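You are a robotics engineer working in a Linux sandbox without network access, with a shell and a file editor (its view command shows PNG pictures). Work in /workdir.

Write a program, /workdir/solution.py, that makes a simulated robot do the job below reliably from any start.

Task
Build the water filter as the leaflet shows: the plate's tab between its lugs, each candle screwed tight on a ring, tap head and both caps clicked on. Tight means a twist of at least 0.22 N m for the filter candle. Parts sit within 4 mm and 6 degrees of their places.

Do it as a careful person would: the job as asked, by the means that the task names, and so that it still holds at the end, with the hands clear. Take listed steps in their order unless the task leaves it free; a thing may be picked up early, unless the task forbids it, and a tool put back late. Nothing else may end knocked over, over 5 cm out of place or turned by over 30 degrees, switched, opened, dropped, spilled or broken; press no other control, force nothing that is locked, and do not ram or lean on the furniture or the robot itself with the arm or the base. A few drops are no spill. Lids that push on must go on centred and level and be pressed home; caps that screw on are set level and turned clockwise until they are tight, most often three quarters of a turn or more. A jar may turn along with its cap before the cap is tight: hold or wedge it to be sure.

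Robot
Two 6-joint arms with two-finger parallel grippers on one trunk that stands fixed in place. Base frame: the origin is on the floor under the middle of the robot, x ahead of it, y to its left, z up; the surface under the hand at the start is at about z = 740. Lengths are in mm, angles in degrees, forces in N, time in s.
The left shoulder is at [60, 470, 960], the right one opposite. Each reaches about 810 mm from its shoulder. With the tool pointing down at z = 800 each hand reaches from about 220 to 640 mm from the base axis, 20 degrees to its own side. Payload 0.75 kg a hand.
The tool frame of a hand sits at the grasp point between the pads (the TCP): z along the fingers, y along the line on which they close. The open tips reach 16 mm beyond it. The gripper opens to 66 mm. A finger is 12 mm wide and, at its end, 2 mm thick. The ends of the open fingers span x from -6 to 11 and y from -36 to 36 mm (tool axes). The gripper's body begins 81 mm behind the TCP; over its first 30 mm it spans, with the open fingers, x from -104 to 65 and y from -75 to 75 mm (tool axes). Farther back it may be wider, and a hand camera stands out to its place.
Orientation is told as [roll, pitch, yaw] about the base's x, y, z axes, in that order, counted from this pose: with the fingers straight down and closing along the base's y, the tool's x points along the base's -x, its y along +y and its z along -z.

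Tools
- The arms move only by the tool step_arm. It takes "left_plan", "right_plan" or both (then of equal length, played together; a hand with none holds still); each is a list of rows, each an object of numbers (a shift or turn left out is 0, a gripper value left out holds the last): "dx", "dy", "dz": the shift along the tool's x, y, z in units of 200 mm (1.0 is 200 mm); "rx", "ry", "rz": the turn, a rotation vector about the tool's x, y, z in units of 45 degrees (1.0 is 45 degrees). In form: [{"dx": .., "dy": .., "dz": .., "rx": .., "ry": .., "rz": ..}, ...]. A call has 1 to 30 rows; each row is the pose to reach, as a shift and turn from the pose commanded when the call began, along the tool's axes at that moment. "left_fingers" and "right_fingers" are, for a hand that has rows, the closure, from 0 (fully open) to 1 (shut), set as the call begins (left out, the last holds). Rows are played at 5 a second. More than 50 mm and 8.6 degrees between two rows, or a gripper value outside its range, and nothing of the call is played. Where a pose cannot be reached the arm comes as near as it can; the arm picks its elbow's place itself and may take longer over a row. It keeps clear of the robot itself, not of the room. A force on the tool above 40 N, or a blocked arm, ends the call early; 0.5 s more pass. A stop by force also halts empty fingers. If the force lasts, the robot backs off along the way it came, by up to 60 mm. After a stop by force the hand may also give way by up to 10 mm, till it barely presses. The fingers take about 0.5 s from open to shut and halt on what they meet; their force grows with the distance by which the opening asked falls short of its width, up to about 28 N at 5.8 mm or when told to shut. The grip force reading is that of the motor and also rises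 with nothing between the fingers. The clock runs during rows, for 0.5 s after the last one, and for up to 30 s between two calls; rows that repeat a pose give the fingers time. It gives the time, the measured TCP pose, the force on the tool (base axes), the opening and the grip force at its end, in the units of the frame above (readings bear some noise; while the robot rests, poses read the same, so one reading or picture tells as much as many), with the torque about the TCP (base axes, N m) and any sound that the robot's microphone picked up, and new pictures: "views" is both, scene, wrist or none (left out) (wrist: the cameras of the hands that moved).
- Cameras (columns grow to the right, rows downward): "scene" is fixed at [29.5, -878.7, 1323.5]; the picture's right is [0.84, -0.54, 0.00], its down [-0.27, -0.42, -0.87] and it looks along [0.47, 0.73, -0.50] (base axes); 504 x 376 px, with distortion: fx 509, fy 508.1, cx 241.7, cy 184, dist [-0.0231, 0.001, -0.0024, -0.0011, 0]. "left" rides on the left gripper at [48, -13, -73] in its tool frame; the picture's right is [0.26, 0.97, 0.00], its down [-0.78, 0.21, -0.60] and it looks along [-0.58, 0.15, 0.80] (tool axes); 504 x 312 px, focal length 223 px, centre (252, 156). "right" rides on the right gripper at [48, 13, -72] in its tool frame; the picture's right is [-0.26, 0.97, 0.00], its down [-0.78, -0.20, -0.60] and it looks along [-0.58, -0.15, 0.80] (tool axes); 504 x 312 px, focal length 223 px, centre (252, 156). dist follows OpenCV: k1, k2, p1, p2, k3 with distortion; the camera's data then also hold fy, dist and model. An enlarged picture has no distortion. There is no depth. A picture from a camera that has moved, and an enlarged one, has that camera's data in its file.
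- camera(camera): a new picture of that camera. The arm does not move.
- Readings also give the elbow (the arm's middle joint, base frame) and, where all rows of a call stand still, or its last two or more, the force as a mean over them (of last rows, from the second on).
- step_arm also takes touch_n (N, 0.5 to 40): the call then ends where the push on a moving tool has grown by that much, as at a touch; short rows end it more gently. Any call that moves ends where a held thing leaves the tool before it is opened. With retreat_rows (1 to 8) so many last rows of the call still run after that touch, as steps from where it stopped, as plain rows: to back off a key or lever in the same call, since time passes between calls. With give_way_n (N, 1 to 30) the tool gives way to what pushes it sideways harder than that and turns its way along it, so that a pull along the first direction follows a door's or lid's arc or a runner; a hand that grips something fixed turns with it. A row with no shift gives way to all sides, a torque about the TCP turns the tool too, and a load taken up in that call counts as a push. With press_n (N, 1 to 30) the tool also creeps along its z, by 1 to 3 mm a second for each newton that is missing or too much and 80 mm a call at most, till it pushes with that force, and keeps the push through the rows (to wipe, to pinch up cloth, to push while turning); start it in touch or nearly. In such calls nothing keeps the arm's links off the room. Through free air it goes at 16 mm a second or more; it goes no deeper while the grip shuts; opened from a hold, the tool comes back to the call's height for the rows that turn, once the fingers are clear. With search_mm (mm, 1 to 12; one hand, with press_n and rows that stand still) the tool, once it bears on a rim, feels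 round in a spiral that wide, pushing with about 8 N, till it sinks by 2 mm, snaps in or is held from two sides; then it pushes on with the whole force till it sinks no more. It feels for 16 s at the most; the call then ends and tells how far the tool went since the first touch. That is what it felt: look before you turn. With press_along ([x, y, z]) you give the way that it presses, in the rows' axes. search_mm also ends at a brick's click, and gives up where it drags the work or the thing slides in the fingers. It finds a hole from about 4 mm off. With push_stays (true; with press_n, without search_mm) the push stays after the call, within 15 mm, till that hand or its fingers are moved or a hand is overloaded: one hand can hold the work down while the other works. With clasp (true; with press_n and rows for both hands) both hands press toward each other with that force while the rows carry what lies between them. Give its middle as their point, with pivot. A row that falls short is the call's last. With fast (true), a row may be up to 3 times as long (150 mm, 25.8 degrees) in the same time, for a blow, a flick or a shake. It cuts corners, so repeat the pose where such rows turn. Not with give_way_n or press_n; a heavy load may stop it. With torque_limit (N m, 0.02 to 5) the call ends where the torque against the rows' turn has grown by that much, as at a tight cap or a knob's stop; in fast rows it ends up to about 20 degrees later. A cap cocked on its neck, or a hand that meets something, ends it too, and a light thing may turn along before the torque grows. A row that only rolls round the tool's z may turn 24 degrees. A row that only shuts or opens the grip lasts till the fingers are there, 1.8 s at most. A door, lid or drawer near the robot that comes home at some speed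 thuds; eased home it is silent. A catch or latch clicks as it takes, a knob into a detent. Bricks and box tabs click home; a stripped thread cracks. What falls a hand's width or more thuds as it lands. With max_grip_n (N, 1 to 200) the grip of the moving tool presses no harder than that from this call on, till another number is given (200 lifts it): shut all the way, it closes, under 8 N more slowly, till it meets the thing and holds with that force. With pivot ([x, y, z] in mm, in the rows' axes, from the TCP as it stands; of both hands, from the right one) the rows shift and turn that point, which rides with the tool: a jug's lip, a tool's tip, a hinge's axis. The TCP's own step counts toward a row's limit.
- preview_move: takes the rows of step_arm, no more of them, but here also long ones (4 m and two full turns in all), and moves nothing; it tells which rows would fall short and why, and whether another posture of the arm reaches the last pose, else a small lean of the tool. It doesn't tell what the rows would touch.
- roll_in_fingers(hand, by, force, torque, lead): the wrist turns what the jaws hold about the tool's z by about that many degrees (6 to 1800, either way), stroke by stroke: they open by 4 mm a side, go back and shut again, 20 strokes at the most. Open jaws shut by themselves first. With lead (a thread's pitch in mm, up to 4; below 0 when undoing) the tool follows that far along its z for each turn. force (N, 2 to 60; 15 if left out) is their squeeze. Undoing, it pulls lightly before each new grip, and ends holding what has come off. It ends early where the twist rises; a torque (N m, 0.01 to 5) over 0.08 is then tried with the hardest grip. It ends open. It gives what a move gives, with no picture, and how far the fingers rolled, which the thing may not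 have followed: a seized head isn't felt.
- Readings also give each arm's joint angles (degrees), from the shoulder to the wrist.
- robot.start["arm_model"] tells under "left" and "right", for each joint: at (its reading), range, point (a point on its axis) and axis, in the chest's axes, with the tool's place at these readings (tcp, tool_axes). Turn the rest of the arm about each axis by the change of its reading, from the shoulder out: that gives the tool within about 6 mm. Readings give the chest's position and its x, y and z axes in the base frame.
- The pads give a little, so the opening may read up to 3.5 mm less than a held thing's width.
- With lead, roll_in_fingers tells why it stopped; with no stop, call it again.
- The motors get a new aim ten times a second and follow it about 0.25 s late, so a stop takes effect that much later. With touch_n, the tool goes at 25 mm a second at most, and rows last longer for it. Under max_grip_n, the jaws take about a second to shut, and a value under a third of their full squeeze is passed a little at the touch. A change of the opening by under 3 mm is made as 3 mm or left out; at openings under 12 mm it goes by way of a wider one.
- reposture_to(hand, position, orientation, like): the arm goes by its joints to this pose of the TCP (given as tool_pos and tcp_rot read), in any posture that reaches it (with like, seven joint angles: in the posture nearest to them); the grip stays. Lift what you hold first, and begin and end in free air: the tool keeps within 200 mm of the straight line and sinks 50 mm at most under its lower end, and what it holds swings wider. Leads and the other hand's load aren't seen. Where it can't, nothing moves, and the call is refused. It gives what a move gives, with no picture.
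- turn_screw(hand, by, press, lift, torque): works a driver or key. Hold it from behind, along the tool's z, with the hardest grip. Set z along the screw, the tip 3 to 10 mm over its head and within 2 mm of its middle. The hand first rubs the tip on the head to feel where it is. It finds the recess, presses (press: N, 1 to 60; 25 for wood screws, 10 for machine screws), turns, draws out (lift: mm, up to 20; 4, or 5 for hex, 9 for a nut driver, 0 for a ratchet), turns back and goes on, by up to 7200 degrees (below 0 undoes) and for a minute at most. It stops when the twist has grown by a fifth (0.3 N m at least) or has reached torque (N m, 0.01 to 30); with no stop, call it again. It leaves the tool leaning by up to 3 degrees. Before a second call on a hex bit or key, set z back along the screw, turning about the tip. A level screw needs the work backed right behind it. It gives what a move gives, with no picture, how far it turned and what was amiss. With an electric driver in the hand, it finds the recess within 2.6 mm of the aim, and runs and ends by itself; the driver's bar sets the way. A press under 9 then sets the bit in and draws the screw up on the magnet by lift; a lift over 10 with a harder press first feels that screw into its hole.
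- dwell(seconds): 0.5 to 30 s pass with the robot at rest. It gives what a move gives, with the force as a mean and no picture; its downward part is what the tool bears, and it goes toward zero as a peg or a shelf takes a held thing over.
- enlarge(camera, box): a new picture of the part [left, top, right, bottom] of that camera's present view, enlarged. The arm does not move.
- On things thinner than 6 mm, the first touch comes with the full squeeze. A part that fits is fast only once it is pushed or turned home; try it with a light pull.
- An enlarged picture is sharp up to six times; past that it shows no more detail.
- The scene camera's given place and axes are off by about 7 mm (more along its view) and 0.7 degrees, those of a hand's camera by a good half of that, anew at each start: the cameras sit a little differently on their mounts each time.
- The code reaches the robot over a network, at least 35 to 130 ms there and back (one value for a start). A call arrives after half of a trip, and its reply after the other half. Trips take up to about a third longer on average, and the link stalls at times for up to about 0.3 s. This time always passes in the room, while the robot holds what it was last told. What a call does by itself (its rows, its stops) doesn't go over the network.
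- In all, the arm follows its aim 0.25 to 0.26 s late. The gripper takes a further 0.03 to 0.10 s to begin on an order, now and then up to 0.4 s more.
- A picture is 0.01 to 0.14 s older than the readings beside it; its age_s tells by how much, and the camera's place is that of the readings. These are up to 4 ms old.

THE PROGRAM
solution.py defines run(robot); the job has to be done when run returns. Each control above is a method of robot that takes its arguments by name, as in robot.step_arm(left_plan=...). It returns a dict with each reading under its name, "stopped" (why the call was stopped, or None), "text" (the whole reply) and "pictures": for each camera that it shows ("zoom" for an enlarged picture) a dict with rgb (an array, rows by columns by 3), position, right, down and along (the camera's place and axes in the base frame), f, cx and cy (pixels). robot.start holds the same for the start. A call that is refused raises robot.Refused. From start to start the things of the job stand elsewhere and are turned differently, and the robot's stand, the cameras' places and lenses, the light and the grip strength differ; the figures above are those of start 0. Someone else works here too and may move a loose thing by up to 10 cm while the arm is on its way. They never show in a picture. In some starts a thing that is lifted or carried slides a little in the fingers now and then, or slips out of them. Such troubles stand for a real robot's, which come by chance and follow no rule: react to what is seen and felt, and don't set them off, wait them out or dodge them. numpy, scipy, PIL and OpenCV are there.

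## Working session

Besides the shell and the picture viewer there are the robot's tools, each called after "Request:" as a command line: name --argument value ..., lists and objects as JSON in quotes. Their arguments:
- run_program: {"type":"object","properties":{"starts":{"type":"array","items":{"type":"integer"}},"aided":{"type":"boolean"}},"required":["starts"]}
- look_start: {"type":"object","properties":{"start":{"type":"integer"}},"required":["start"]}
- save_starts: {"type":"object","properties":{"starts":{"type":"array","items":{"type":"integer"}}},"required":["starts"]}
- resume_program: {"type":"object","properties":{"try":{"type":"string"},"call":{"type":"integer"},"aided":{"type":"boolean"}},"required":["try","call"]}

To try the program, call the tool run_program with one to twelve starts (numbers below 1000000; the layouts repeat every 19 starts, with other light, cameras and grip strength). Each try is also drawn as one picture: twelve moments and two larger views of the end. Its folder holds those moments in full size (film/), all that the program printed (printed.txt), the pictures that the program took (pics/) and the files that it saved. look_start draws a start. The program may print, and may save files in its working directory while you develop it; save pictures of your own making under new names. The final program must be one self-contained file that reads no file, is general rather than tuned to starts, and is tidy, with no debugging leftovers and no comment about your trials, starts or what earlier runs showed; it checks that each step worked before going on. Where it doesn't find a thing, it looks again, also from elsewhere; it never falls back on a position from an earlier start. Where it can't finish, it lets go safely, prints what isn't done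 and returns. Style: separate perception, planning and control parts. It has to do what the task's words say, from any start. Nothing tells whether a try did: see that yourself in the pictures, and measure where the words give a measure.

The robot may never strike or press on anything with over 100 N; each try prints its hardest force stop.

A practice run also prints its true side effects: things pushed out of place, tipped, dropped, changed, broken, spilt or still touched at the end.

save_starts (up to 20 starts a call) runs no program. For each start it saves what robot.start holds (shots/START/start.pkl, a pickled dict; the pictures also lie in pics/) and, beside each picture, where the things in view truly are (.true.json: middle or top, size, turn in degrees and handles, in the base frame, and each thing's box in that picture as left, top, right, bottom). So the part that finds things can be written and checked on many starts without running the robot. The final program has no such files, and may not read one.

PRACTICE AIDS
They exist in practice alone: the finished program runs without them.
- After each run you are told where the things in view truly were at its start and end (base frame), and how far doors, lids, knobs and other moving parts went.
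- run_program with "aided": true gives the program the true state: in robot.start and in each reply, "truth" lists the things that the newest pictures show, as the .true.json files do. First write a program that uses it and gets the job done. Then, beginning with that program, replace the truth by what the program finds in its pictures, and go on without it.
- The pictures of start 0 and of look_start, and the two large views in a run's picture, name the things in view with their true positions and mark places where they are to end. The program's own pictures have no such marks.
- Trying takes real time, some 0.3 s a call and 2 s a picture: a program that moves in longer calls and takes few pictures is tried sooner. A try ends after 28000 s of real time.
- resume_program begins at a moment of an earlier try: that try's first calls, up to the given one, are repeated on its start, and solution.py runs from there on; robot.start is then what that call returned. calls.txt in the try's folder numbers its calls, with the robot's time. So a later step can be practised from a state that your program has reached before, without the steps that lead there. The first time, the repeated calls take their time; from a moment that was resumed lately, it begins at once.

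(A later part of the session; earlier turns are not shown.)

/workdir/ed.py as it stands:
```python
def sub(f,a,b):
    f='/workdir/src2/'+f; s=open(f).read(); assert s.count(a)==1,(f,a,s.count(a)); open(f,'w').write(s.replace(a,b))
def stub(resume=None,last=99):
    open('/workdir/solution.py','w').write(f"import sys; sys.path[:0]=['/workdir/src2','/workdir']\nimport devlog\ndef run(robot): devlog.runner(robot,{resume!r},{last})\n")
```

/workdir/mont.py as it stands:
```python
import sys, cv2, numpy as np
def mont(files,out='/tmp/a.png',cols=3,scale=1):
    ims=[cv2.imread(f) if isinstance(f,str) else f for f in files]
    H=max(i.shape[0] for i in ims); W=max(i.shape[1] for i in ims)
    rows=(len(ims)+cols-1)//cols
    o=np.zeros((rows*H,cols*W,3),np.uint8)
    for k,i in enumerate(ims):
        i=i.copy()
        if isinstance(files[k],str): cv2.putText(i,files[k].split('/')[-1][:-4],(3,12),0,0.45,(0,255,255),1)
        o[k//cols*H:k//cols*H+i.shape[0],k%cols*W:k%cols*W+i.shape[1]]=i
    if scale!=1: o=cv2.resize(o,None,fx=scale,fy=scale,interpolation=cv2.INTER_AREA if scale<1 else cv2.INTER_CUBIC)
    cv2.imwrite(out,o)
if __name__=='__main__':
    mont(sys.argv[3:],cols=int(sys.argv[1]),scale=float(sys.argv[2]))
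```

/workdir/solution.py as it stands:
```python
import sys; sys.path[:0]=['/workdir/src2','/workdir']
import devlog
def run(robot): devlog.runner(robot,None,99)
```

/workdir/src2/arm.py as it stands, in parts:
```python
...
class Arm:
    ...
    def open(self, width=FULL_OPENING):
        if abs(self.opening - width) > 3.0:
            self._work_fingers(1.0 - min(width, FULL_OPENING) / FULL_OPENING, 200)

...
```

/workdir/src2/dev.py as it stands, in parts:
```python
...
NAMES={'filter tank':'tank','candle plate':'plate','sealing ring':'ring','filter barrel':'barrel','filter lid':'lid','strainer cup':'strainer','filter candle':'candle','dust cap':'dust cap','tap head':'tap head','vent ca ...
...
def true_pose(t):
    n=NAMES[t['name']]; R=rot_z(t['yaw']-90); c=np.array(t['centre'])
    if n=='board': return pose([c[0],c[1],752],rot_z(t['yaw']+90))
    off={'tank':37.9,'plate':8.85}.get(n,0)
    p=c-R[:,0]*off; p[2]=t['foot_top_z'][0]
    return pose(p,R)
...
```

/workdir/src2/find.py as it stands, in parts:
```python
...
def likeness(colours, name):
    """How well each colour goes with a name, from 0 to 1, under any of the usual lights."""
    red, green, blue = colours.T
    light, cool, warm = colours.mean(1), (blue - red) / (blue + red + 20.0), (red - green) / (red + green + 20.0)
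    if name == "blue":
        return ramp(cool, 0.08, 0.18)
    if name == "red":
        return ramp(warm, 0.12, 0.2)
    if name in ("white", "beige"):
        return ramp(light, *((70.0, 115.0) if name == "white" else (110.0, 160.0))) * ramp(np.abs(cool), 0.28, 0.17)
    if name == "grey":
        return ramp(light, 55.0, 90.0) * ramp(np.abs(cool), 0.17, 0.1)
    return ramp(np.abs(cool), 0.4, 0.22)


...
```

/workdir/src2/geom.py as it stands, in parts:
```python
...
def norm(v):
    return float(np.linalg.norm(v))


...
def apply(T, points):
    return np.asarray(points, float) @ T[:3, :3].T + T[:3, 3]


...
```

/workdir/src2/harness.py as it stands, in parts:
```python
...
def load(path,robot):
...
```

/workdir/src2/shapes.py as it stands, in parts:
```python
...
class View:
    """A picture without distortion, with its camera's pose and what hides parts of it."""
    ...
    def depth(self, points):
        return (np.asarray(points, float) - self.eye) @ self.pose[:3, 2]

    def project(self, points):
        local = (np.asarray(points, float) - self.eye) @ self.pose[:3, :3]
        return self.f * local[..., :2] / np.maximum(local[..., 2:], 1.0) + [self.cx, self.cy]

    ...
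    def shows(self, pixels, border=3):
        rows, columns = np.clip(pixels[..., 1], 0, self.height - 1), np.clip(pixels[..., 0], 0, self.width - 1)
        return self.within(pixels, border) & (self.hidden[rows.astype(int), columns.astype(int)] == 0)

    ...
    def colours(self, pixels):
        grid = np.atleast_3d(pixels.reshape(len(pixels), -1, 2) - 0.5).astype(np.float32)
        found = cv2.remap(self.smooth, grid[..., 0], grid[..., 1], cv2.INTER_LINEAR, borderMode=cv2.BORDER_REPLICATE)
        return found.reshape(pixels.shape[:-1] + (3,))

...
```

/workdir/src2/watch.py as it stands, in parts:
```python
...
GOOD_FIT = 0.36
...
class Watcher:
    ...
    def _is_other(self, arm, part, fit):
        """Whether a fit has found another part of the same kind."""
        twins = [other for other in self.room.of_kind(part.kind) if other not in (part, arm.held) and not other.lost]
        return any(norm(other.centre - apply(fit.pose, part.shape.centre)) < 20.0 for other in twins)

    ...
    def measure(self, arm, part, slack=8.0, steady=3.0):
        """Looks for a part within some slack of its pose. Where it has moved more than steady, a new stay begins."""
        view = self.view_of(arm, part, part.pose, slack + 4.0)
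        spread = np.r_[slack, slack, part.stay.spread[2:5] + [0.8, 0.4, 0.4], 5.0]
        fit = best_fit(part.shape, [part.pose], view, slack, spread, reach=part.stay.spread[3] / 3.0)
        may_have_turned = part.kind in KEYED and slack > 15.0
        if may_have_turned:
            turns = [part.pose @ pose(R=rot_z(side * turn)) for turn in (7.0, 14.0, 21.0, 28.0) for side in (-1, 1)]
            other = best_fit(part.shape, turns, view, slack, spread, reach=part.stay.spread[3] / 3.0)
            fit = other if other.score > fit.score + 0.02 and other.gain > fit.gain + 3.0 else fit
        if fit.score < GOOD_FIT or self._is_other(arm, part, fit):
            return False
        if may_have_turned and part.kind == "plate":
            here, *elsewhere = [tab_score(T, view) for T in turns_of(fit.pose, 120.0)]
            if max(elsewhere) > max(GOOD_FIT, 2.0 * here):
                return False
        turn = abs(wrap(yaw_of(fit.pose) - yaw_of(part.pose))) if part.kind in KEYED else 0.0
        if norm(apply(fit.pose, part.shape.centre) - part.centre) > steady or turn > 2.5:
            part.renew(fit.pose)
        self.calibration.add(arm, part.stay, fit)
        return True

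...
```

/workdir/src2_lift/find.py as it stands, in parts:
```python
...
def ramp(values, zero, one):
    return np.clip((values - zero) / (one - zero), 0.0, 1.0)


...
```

View /tmp/a.png

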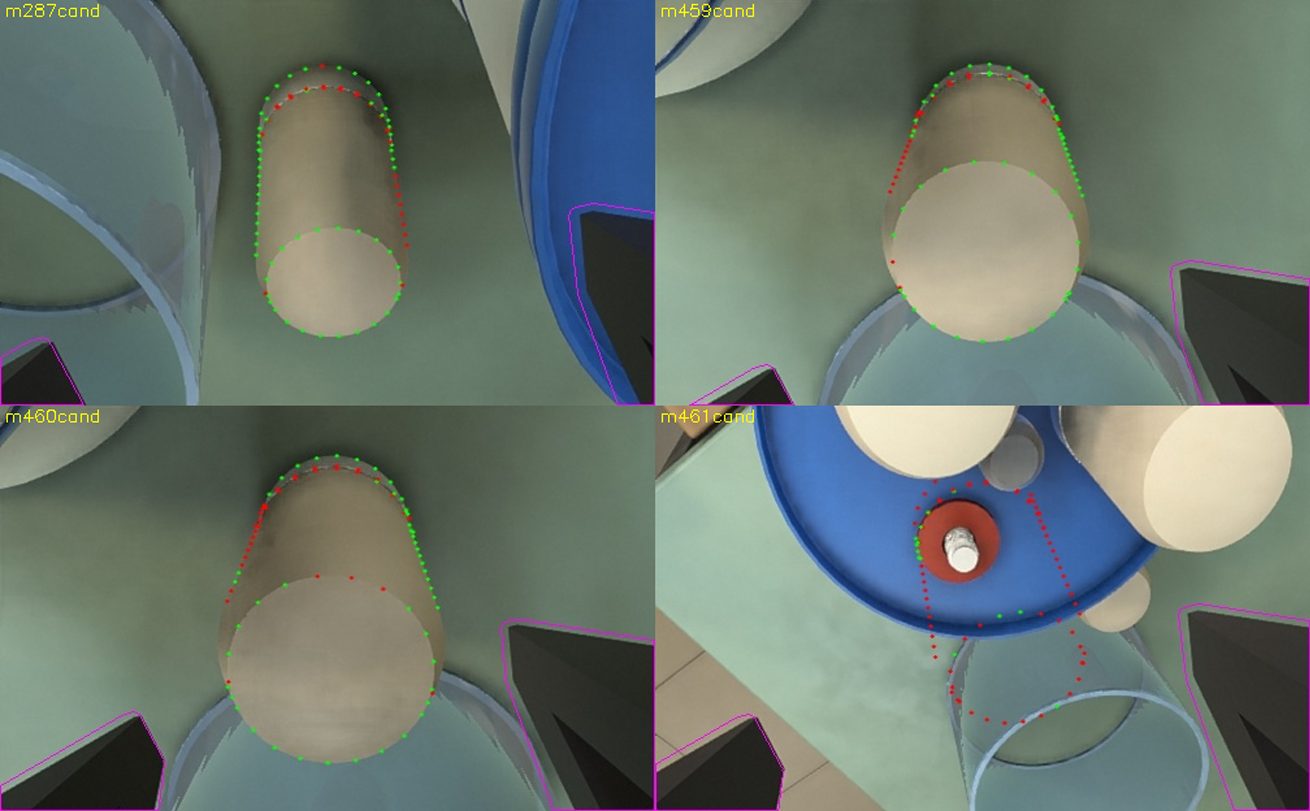

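```bash
cd /workdir; cat > /tmp/sc.py <<'E'
import re,glob,collections,numpy as np,sys
S=collections.defaultdict(list)
for f in [f for r in sys.argv[1:] for f in glob.glob(f'/workdir/runs/{r}_*/log.txt')]:
    L=open(f).read().split('\n'); on=False
    for i,l in enumerate(L):
        if l.startswith('== step 3'): on=True
        m=re.match(r'  m(\d+) (hand )?([a-z ]+) ([\d.]+)/([\d.]+) d \[(.*?)\]',l)
        if on and m:
            d=np.array(m[6].split(),float)
            if np.linalg.norm(d[:3])<2.0 and float(m[5])>0.2: S[(m[2] or '')+m[3]].append((float(m[4]),f.split('/')[3][4:],m[1]))
for k,v in sorted(S.items()):
    v.sort(); s=np.array([x[0] for x in v]); print('%-15s'%k,len(v),np.round(np.percentile(s,[1,5,25,50]),2),[f'{a} {b}:{c}' for a,b,c in v[:4]])
E
python3 /tmp/sc.py 054 057 061
```

```text
barrel          371 [0.52 0.55 0.61 0.7 ] ['0.42 start77:288', '0.49 start41:73', '0.5 start58:240', '0.51 start77:305']
candle          1355 [0.03 0.47 0.64 0.7 ] ['0.0 start76:1102', '0.0 start76:1455', '0.0 start76:1484', '0.0 start78:243']
dust cap        229 [0.57 0.59 0.65 0.68] ['0.55 start74:327', '0.55 start77:363', '0.57 start49:310', '0.57 start55:320']
hand barrel     5 [0.69 0.69 0.69 0.71] ['0.69 start61:248', '0.69 start65:83', '0.71 start50:289', '0.74 start67:101']
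hand candle     507 [0.21 0.29 0.6  0.67] ['0.16 start66:83', '0.16 start66:84', '0.18 start63:73', '0.19 start63:74']
hand dust cap   142 [0.55 0.58 0.62 0.65] ['0.52 start65:300', '0.55 start49:307', '0.56 start63:296', '0.56 start79:315']
hand lid        154 [0.41 0.62 0.67 0.69] ['0.4 start79:282', '0.4 start79:283', '0.41 start78:526', '0.41 start78:527']
hand plate      143 [0.54 0.57 0.61 0.64] ['0.5 start50:186', '0.53 start58:190', '0.55 start49:166', '0.55 start77:184']
hand ring       287 [0.52 0.54 0.57 0.59] ['0.51 start68:200', '0.52 start46:183', '0.52 start49:198', '0.52 start55:192']
hand strainer   142 [0.45 0.48 0.53 0.55] ['0.44 start68:299', '0.45 start68:297', '0.46 start72:272', '0.47 start43:276']
hand tank       84 [0.31 0.57 0.61 0.64] ['0.29 start73:115', '0.31 start73:117', '0.57 start46:108', '0.57 start49:124']
hand tap head   128 [0.43 0.48 0.56 0.59] ['0.42 start63:132', '0.42 start63:133', '0.45 start49:143', '0.45 start77:162']
hand vent cap   108 [0.34 0.4  0.49 0.63] ['0.34 start43:160', '0.34 start43:161', '0.35 start77:191', '0.37 start77:192']
lid             561 [0.68 0.7  0.74 0.78] ['0.66 start46:279', '0.66 start63:290', '0.67 start57:340', '0.67 start57:362']
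plate           1122 [0.51 0.55 0.61 0.65] ['0.47 start77:275', '0.47 start77:280', '0.48 start55:205', '0.48 start77:301']
ring            450 [0.64 0.66 0.69 0.71] ['0.59 start77:209', '0.62 start49:201', '0.64 start68:214', '0.64 start73:216']
strainer        159 [0.48 0.58 0.62 0.65] ['0.46 start64:290', '0.47 start64:291', '0.48 start57:351', '0.53 start64:289']
tank            580 [0.46 0.5  0.56 0.6 ] ['0.37 start49:117', '0.43 start49:130', '0.43 start49:136', '0.44 start46:116']
tap head        205 [0.47 0.51 0.59 0.64] ['0.42 start78:381', '0.44 start82:152', '0.47 start42:160', '0.47 start57:213']
vent cap        181 [0.53 0.55 0.61 0.65] ['0.51 start77:189', '0.52 start77:188', '0.53 start65:155', '0.53 start72:146']
```

```bash
cd /workdir; cat > /tmp/col.py <<'E'
import sys; sys.path[:0]=['/workdir/src2','/workdir']
from job import *
from dev import *
import pickle,glob
def stat(c):
    r,g,b=c.T; return np.c_[c.mean(1),(b-r)/(b+r+20),(r-g)/(r+g+20)]
for f in sorted(glob.glob('/workdir/runs/061_*/views.pkl')+glob.glob('/workdir/runs/057_*/views.pkl')):
    V,tank,truth=pickle.load(open(f,'rb'))
    board=[true_pose(t) for t in truth if NAMES.get(t['name'])=='board'][0]
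    cs=[np.array(t['centre']) for t in truth if t['name']=='filter candle']
    C,B,G=[],[],[]
    for v in V[9:]:
        view=View(v,v['pose']); view.hidden=v['hidden']
        for L,P in ((C,np.array(cs)),(B,apply(board,[(x,y,0) for x in (-150,-20,150) for y in (-400,-300,-50)])),(G,apply(board,[(x,y,-12) for x in (-150,-20,150) for y in (-620,-700)]))):
            px=view.project(P); ok=view.shows(px)&(view.depth(P)>50)
            if ok.any(): L.append(stat(view.colours(px[ok])))
    print(f.split('/')[3],*['|'+' '.join('%6.2f'%x for x in np.median(np.vstack(L),0)) for L in (C,B,G)])
E
python3 /tmp/col.py; python3 - <<'E'
import cv2,numpy as np
for f,pts in (('m460cand',[(255,200),(255,95),(200,110),(310,110),(400,100)]),('m287cand',[(255,215),(235,120),(280,120),(330,150)])):
    im=cv2.imread(f'/workdir/runs/061_start76/{f}.jpg')[...,::-1].astype(float)
    for u,v in pts:
        r,g,b=im[v-2:v+3,u-2:u+3].mean((0,1)); print(f,round((r+g+b)/3),round((b-r)/(b+r+20),3),round((r-g)/(r+g+20),3))
E
```

```text
057_start60 |224.99  -0.10   0.03 |127.04  -0.03   0.01 |178.18  -0.04  -0.05
057_start61 |234.91  -0.09   0.02 |105.48  -0.02   0.01 |187.61  -0.01  -0.06
057_start62 |246.07  -0.05   0.00 |124.84  -0.01   0.01 |208.36  -0.01  -0.05
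057_start63 |224.98  -0.09   0.03 |117.87   0.01  -0.01 |156.42  -0.22   0.09
057_start65 |243.41  -0.05   0.00 |117.89  -0.00  -0.01 |177.74  -0.00  -0.06
057_start66 |229.32  -0.11   0.03 |103.57  -0.04   0.02 |184.81  -0.04  -0.05
m460cand 137 -0.09 0.023
m460cand 110 -0.148 0.036
m460cand 81 -0.139 0.023
m460cand 112 -0.141 0.027
m460cand 100 -0.005 -0.062
m287cand 155 -0.099 0.021
m287cand 124 -0.134 0.024
m287cand 88 -0.1 0.005
m287cand 82 -0.019 -0.066Traceback (most recent call last):
  File "/tmp/col.py", line 9, in <module>
    board=[true_pose(t) for t in truth if NAMES.get(t['name'])=='board'][0]
          ~~~~~~~~~~~~~~~~~~~~~~~~~~~~~~~~~~~~~~~~~~~~~~~~~~~~~~~~~~~~~~^^^
IndexError: list index out of range
```

```bash
cd /workdir; cat > /tmp/e5.py <<'E'
from ed import *
sub('find.py','''    if name in ("white", "beige"):
        return ramp(light, *((70.0, 115.0) if name == "white" else (110.0, 160.0))) * ramp(np.abs(cool), 0.28, 0.17)
''','''    if name == "white":
        return ramp(light, 70.0, 115.0) * ramp(np.abs(cool), 0.28, 0.17)
    if name == "beige":
        in_shadow = ramp(light, 60.0, 90.0) * ramp(cool, -0.04, -0.08) * ramp(warm, -0.03, -0.005)
        return np.maximum(ramp(light, 110.0, 160.0), in_shadow) * ramp(np.abs(cool), 0.28, 0.17)
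''')
sub('watch.py','''        if fit.score < GOOD_FIT or self._is_other(arm, part, fit):
            return False
        if may_have_turned and''','''        shift = norm(apply(fit.pose, part.shape.centre) - part.centre)
        as_just_seen = bool(part.stay.sightings) and shift < 2.0
        if fit.score < GOOD_FIT - 0.08 * as_just_seen or self._is_other(arm, part, fit):
            return False
        if may_have_turned and''')
sub('watch.py','''        if norm(apply(fit.pose, part.shape.centre) - part.centre) > steady or turn > 2.5:''','''        if shift > steady or turn > 2.5:''')
stub(('061',12),13)
E
PYTHONPATH=/workdir python3 /tmp/e5.py; for s in 73 74 77 78 82; do echo "== $s"; grep -B7 -A1 "^While" runs/061_start$s/log.txt | grep -v " g z" | cut -c1-140; done | head -90
```

```text
== 73
 < lower -0.7 0s
 > review ('tap head', '[358.7 -2.7 752.0 lean 0.0 yaw -30.4]')
  m150 tap head 0.60/1.00 d [-1.4 -1.1 -0.  -0.   0.  -0. ] 0.2s
 < next_transfer ('right', '9.9', ('top', 13.5, 10), True) 2s
 > take_hold ('right', 'tap head', ('top', 13.5, 10), '[357.3 -3.8 752.0 lean 0.0 yaw -30.4]', 'call', 384)
  m151 tap head 0.01/1.00 d [-14.2   2.7  -0.    0.   -0.2  -0. ] 0.2s
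While fitting the tap head: the tap head is not where it was.
  m152 tap head 0.63/1.00 d [-0.9 -1.3 -0.2  0.1  0.2 -0. ] 0.2s
== 74
 < lower 0.5 0s
 > review ('tap head', '[310.0 10.3 752.0 lean 0.0 yaw -15.2]')
  m140 tap head 0.68/1.00 d [ 1.3 -0.5 -0.1 -0.   0.   0. ] 0.1s
 < next_transfer ('right', '9.4', ('top', 13.5, 10), True) 2s
 > take_hold ('right', 'tap head', ('top', 13.5, 10), '[311.3 9.8 752.0 lean 0.0 yaw -15.2]', 'call', 365)
  m141 tap head 0.01/1.00 d [-20.2  -0.6   0.   -0.   -0.1  -0. ] 0.1s
While fitting the tap head: the tap head is not where it was.
  m142 tap head 0.65/1.00 d [-0.8  0.5 -0.1 -0.1 -0.1 -0. ] 0.2s
== 77
 < lower 5.9 0s
  m229 ring 0.69/0.93 d [  1.   -0.1  12.6 -11.5 -13.2  -0.2] 0.2s
  m230 plate 0.60/0.39 d [ 0.6 -0.7 -0.2  0.3 -0.   0.6] 0.1s
  m231 ring 0.75/0.95 d [ 1.   0.4 -0.3 -0.3 -1.1  0.1] 0.1s
  m232 plate 0.58/0.62 d [ 0.4 -0.3 -0.  -0.1  0.1 -0.1] 0.1s
 < sits_well ('SEATED', 'ring', False, False, '[-0.5 -1.1 12.8 lean 18.0 yaw 177.6]') 0s
While fitting the ring: the ring does not sit right.
 > review ('ring', '[403.5 -703.9 945.0 lean 17.9 yaw -79.2]')
--
 < lower -1.2 0s
 > review ('strainer', '[357.9 -1.9 752.0 lean 0.0 yaw -45.5]')
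  m336 strainer 0.61/1.00 d [ 0.3 -1.7 -2.2 -0.1 -0.3  0. ] 0.1s
 < next_transfer ('right', '6.4', ('top', 35.5, 10), True) 2s
 > take_hold ('right', 'strainer', ('top', 35.5, 10), '[357.7 -3.4 751.3 lean 0.1 yaw -45.6]', 'call', 1150)
  m337 strainer 0.60/1.00 d [ 0.2  1.7 -0.4  0.4 -0.4  0. ] 0.2s
  m338 strainer 0.63/1.00 d [ 0.2  0.7 -0.4  0.4 -0.3  0. ] 0.1s
While fitting the strainer: the strainer is askew between the fingers.
 > review ('strainer', '[357.3 -2.3 751.1 lean 0.2 yaw -45.5]')
--
 < sits_well ('SEATED', 'strainer', True, False, '[-0.7 -0.0 -1.6 lean 0.6 yaw 30.5]') 0s
== step 16 fitting the dust cap call 1212 t 219.0
 > review ('dust cap', '[363.7 158.3 752.4 lean 0.0 yaw -0.1]')
  m350 dust cap 0.74/1.00 d [ 0.1 -0.1  0.  -0.1  0.  -0. ] 0.1s
 < next_transfer ('left', '2.7', ('top', 2.5, 10), False) 16s
 > take_hold ('left', 'dust cap', ('top', 2.5, 10), '[363.9 158.1 752.2 lean 0.0 yaw -0.1]', 'call', 1216)
  m351 dust cap 0.01/1.00 d [ 3.9 -2.1 -0.  -0.   0.   0. ] 0.1s
While fitting the dust cap: the dust cap is not where it was.
  m352 dust cap 0.74/1.00 d [ 0.9 -0.4  0.9 -0.3  0.1 -0. ] 0.1s
== 78
  m78 hand barrel 0.62/0.20 d [ 5.4  5.4  0.9 -0.  -0.6  4.5] 0.3s
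 > set_down ('right', '[431.6 -795.8 740.0 lean 0.0 yaw 0.0]')
 < lower 3.8 0s
 > review ('candle', '[748.6 -267.6 776.6 lean 90.2 yaw 27.1]')
  m79 candle 0.01/0.92 d [-15.9  -1.5  -4.7  -0.5   1.6   0.3] 0.1s
While placing the tank: the candle is not where it was.
  m80 candle 0.05/0.56 d [-18.5   2.7  -7.2   5.3   0.2   1.6] 0.2s
--
  m463 candle 0.65/1.00 d [-0.6 -0.1  0.3 -0.   0.   0. ] 0.2s
 < next_transfer ('right', '0.3', ('top', 62.0, 0), True) 1s
 > take_hold ('right', 'candle', ('top', 62.0, 0), '[437.6 -285.7 752.5 lean 0.0 yaw -150.0]', 'call', 862)
  m464 candle 0.80/1.00 d [-0.4 -0.3  1.2 -0.   0.1 -0. ] 0.1s
  m465 candle 0.78/1.00 d [-0.3  0.   0.6 -0.   0.  -0. ] 0.1s
  m466 candle 0.75/1.00 d [-0.1  0.   0.4 -0.   0.   0. ] 0.1s
 < take_hold ('open', 47.1) 1s
While fitting the candle: the right arm stopped: stopped in row 8 (right hand): the held thing left the tool; the commanded pose is now the 
  m467 candle 0.75/1.00 d [ 1.2  1.4  2.1 -0.1 -0.1 -0. ] 0.1s
== 82
  m59 candle 0.76/1.00 d [-0.9 -0.3  0.8  0.2  0.2  0. ] 0.1s
  m60 candle 0.63/0.96 d [-1.3  0.8  0.1 -0.   0.   0. ] 0.0s
  m61 candle 0.65/1.00 d [-0.1  0.2  0.1 -0.  -0.  -0. ] 0.0s
 < next_transfer ('right', '9.8', ('body', 62.0, 90), False) 4s
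 > take_hold ('right', 'candle', ('body', 62.0, 90), '[424.2 -261.4 777.6 lean 90.5 yaw 134.4]', 'call', 142)
  m62 candle 0.96/0.45 d [ 0.3  0.2 -1.  -0.1 -0.1  0. ] 0.1s
  m63 candle 0.17/0.44 d [ 2.3  2.5  1.6  1.   1.2 -2.1] 0.1s
While placing the tank: the candle is not where it was.
  m64 candle 0.79/1.00 d [ 2.  -1.   0.5 -0.5 -0.4 -0.6] 0.1s
```

Request:
resume_program --try "061_start76" --call 835 --aided true

```text
start 76: the program ran to its end; ended at 1591 s after 91 calls; force stops 0; side effects: none; picture: runs/062_start76/film.png
truly, at the start (base frame, mm): filter tank middle [483.0, -94.0, 848.0], turned -88.0 degrees; candle plate middle [514.0, 113.0, 780.0], turned -88.0 degrees; sealing ring middle [401.0, -212.0, 762.0], turned -88.0 degrees; sealing ring middle [403.0, -282.0, 762.0], turned -88.0 degrees; sealing ring middle [406.0, -352.0, 762.0], turned -88.0 degrees; filter barrel middle [571.0, -299.0, 819.0], turned -92.0 degrees; filter lid middle [359.0, 232.0, 766.0], turned -88.0 degrees; strainer cup middle [581.0, 346.0, 768.0], turned 53.0 degrees; filter candle middle [589.0, -439.0, 776.0], turned 11.0 degrees; filter candle middle [505.0, -441.0, 776.0], turned -34.0 degrees; filter candle middle [400.0, -433.0, 776.0], turned 108.0 degrees; dust cap middle [320.0, 97.0, 760.0], turned -13.0 degrees; tap head middle [338.0, -4.0, 766.0], turned -88.0 degrees; vent cap middle [351.0, -246.0, 761.0], turned -16.0 degrees; black work board middle [451.0, -95.0, 754.0], turned -88.0 degrees
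truly, at the end (base frame, mm): filter tank middle [419.0, -646.0, 837.0], turned 131.0 degrees; candle plate middle [395.0, -665.0, 944.0], turned 130.0 degrees; sealing ring middle [353.0, -700.0, 935.0], turned -120.0 degrees; filter barrel middle [319.0, -918.0, 807.0], turned -160.0 degrees; filter lid middle [359.0, 232.0, 766.0], turned -88.0 degrees; strainer cup middle [581.0, 346.0, 768.0], turned 54.0 degrees; filter candle middle [353.0, -700.0, 989.0], turned -118.0 degrees; filter candle middle [380.0, -625.0, 989.0], turned -59.0 degrees; filter candle middle [431.0, -686.0, 989.0], turned -12.0 degrees; dust cap middle [320.0, 97.0, 760.0], turned -13.0 degrees; tap head middle [486.0, -588.0, 868.0], turned 75.0 degrees; vent cap middle [388.0, -671.0, 971.0], turned -80.0 degrees
```

```bash
cd /workdir/runs/061_start82; python3 ../../mont.py 3 0.9 m62cand.jpg m63cand.jpg m64cand.jpg 2>/dev/null || python3 ../../mont.py 3 0.9 m062cand.jpg m063cand.jpg m064cand.jpg; cd ../061_start77; grep -A14 "^#115[6-9] " replies.txt | grep "^#\|right_grip_width\|right_tool_pos" | head -20; grep -n "take_hold ('open'" log.txt | tail -6; sed -n '/fitting the ring: the ring does not/,+22p' log.txt | cut -c1-140;  grep -B16 "ring does not sit" log.txt | cut -c1-140 | head -12
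```

```text
#1156 step_arm {'right_plan': 2}
right_tool_pos: [360.5, -13.0, 803.9]
right_grip_width: 65.9
#1157 step_arm {'right_plan': 2}
right_tool_pos: [357.9, -15.9, 800.4]
right_grip_width: 65.9
#1158 step_arm {'right_plan': 2, 'right_fingers': 1.0, 'max_grip_n': 200}
right_tool_pos: [357.9, -15.9, 800.4]
#1159 step_arm {'right_plan': 2}
right_tool_pos: [358.0, -15.8, 800.6]
right_grip_width: 52.0
568: < take_hold ('open', 1.0) 1s
591: < take_hold ('open', 54.7) 1s
605: < take_hold ('open', 55.0) 1s
623: < take_hold ('open', 45.8) 1s
641: < take_hold ('open', 43.5) 1s
680: < take_hold ('open', 54.4) 1s
While fitting the ring: the ring does not sit right.
 > review ('ring', '[403.5 -703.9 945.0 lean 17.9 yaw -79.2]')
  m233 ring 0.68/0.98 d [ 0.6 -0.8 -0.8 -1.3 -1.8  0. ] 0.2s
  m234 candle 0.51/1.00 d [ 1.6  1.7  0.   0.   0.  -0. ] 0.1s
 < next_transfer ('right', '19.2', ('top', -1.5, -10), True) 1s
 > take_hold ('right', 'ring', ('top', -1.5, -10), '[404.1 -704.5 944.2 lean 18.4 yaw -79.2]', 'call', 662)
  m235 ring 0.79/0.97 d [-0.7  0.6  1.3 -0.7 -0.6  0.1] 0.1s
  m236 ring 0.71/0.97 d [ 0.1 -0.3 -0.3 -1.  -0.2  0.1] 0.3s
 < take_hold ('open', 31.0) 1s
  m237 hand ring 0.52/0.80 d [ 1.  -0.3 -0.1  1.  -0.4  0.3] 0.1s
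  m238 hand ring 0.53/0.80 d [-0.1  0.2  0.8  1.9  2.3 -0.1] 0.1s
  m239 plate 0.55/0.28 d [-0.1  0.1  0.2  0.2 -0.   0.2] 0.1s
  m240 hand ring 0.54/0.80 d [ 0.1 -0.1 -0.4 -2.  -1.9 -0. ] 0.1s
    g z 949.5 miss [-0.   0.1  3.4  0.2 -0.3  0.2] F [ 3.8 -2.2 12.1] 
 < lower 2.4 0s
  m241 ring 0.65/0.80 d [-1.  -0.9 -1.1 -0.1  0.3  0. ] 0.3s
  m242 plate 0.58/0.38 d [-0.5  0.   0.   0.3  0.   0.1] 0.1s
  m243 ring 0.64/0.86 d [ 1.3  1.  -0.3  0.3 -0.7  0. ] 0.2s
  m244 plate 0.57/0.65 d [ 0.4  0.1 -0.1 -0.2  0.1  0.2] 0.1s
 < sits_well ('SEATED', 'ring', True, False, '[-0.2 0.5 -0.7 lean 0.1 yaw -165.1]') 0s
== step 10 fitting the candle call 704 t 156.0
OFFS plat(0.2 -1.2 y1) | believed plate (0.0 0.9 y0.4)
 > review ('candle', '[252.0 -702.6 740.0 lean 0.0 yaw -60.1]')
 < take_hold ('open', 33.4) 1s
  m225 hand ring 0.63/0.78 d [-1.2  0.6  1.2  2.2  3.8 -0.1] 0.1s
  m226 hand ring 0.55/0.78 d [-0.1  0.1  0.1  1.2  0.2 -0.1] 0.1s
  m227 plate 0.54/0.26 d [ 0.2 -0.  -0.5  0.1 -0.1  0.2] 0.1s
  m228 hand ring 0.56/0.79 d [ 0.1 -0.1 -0.3 -0.1 -1.5  0.1] 0.1s
    g z 957.1 miss [ 0.7 -0.8  2.1 -0.1 -0.5 -0. ] F [ 6.  -2.9 11.1] 
    g z 956.0 miss [ 1.1 -0.9  3.5 -0.5 -0.3 -0. ] F [ 2.8 -4.2 11. ] 
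    g z 954.8 miss [ 1.  -1.   4.8 -0.5 -0.5  0.1] F [ 4.3 -2.  10.3] 
    g z 951.3 miss [ 0.8 -0.9  3.9 -0.3 -0.4  0.1] F [ 0.2 -1.1 10.5] 
    g z 951.0 miss [ 1.  -1.1  6.1 -0.3 -0.6  0.3] F [ 7.3 -3.5 18.6] 
 < lower 5.9 0s
  m229 ring 0.69/0.93 d [  1.   -0.1  12.6 -11.5 -13.2  -0.2] 0.2s
```

View /tmp/a.png

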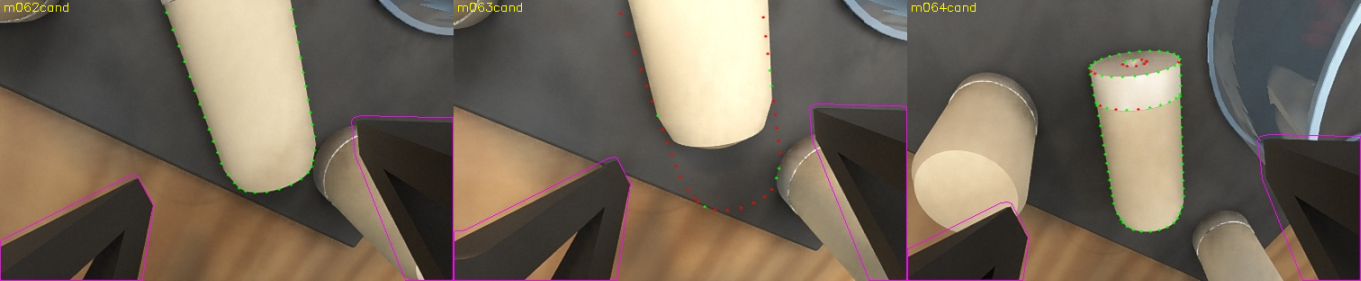

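```bash
cd /workdir; python3 -c "
from ed import *
stub(None,99)"
```

```text
(no output)
```

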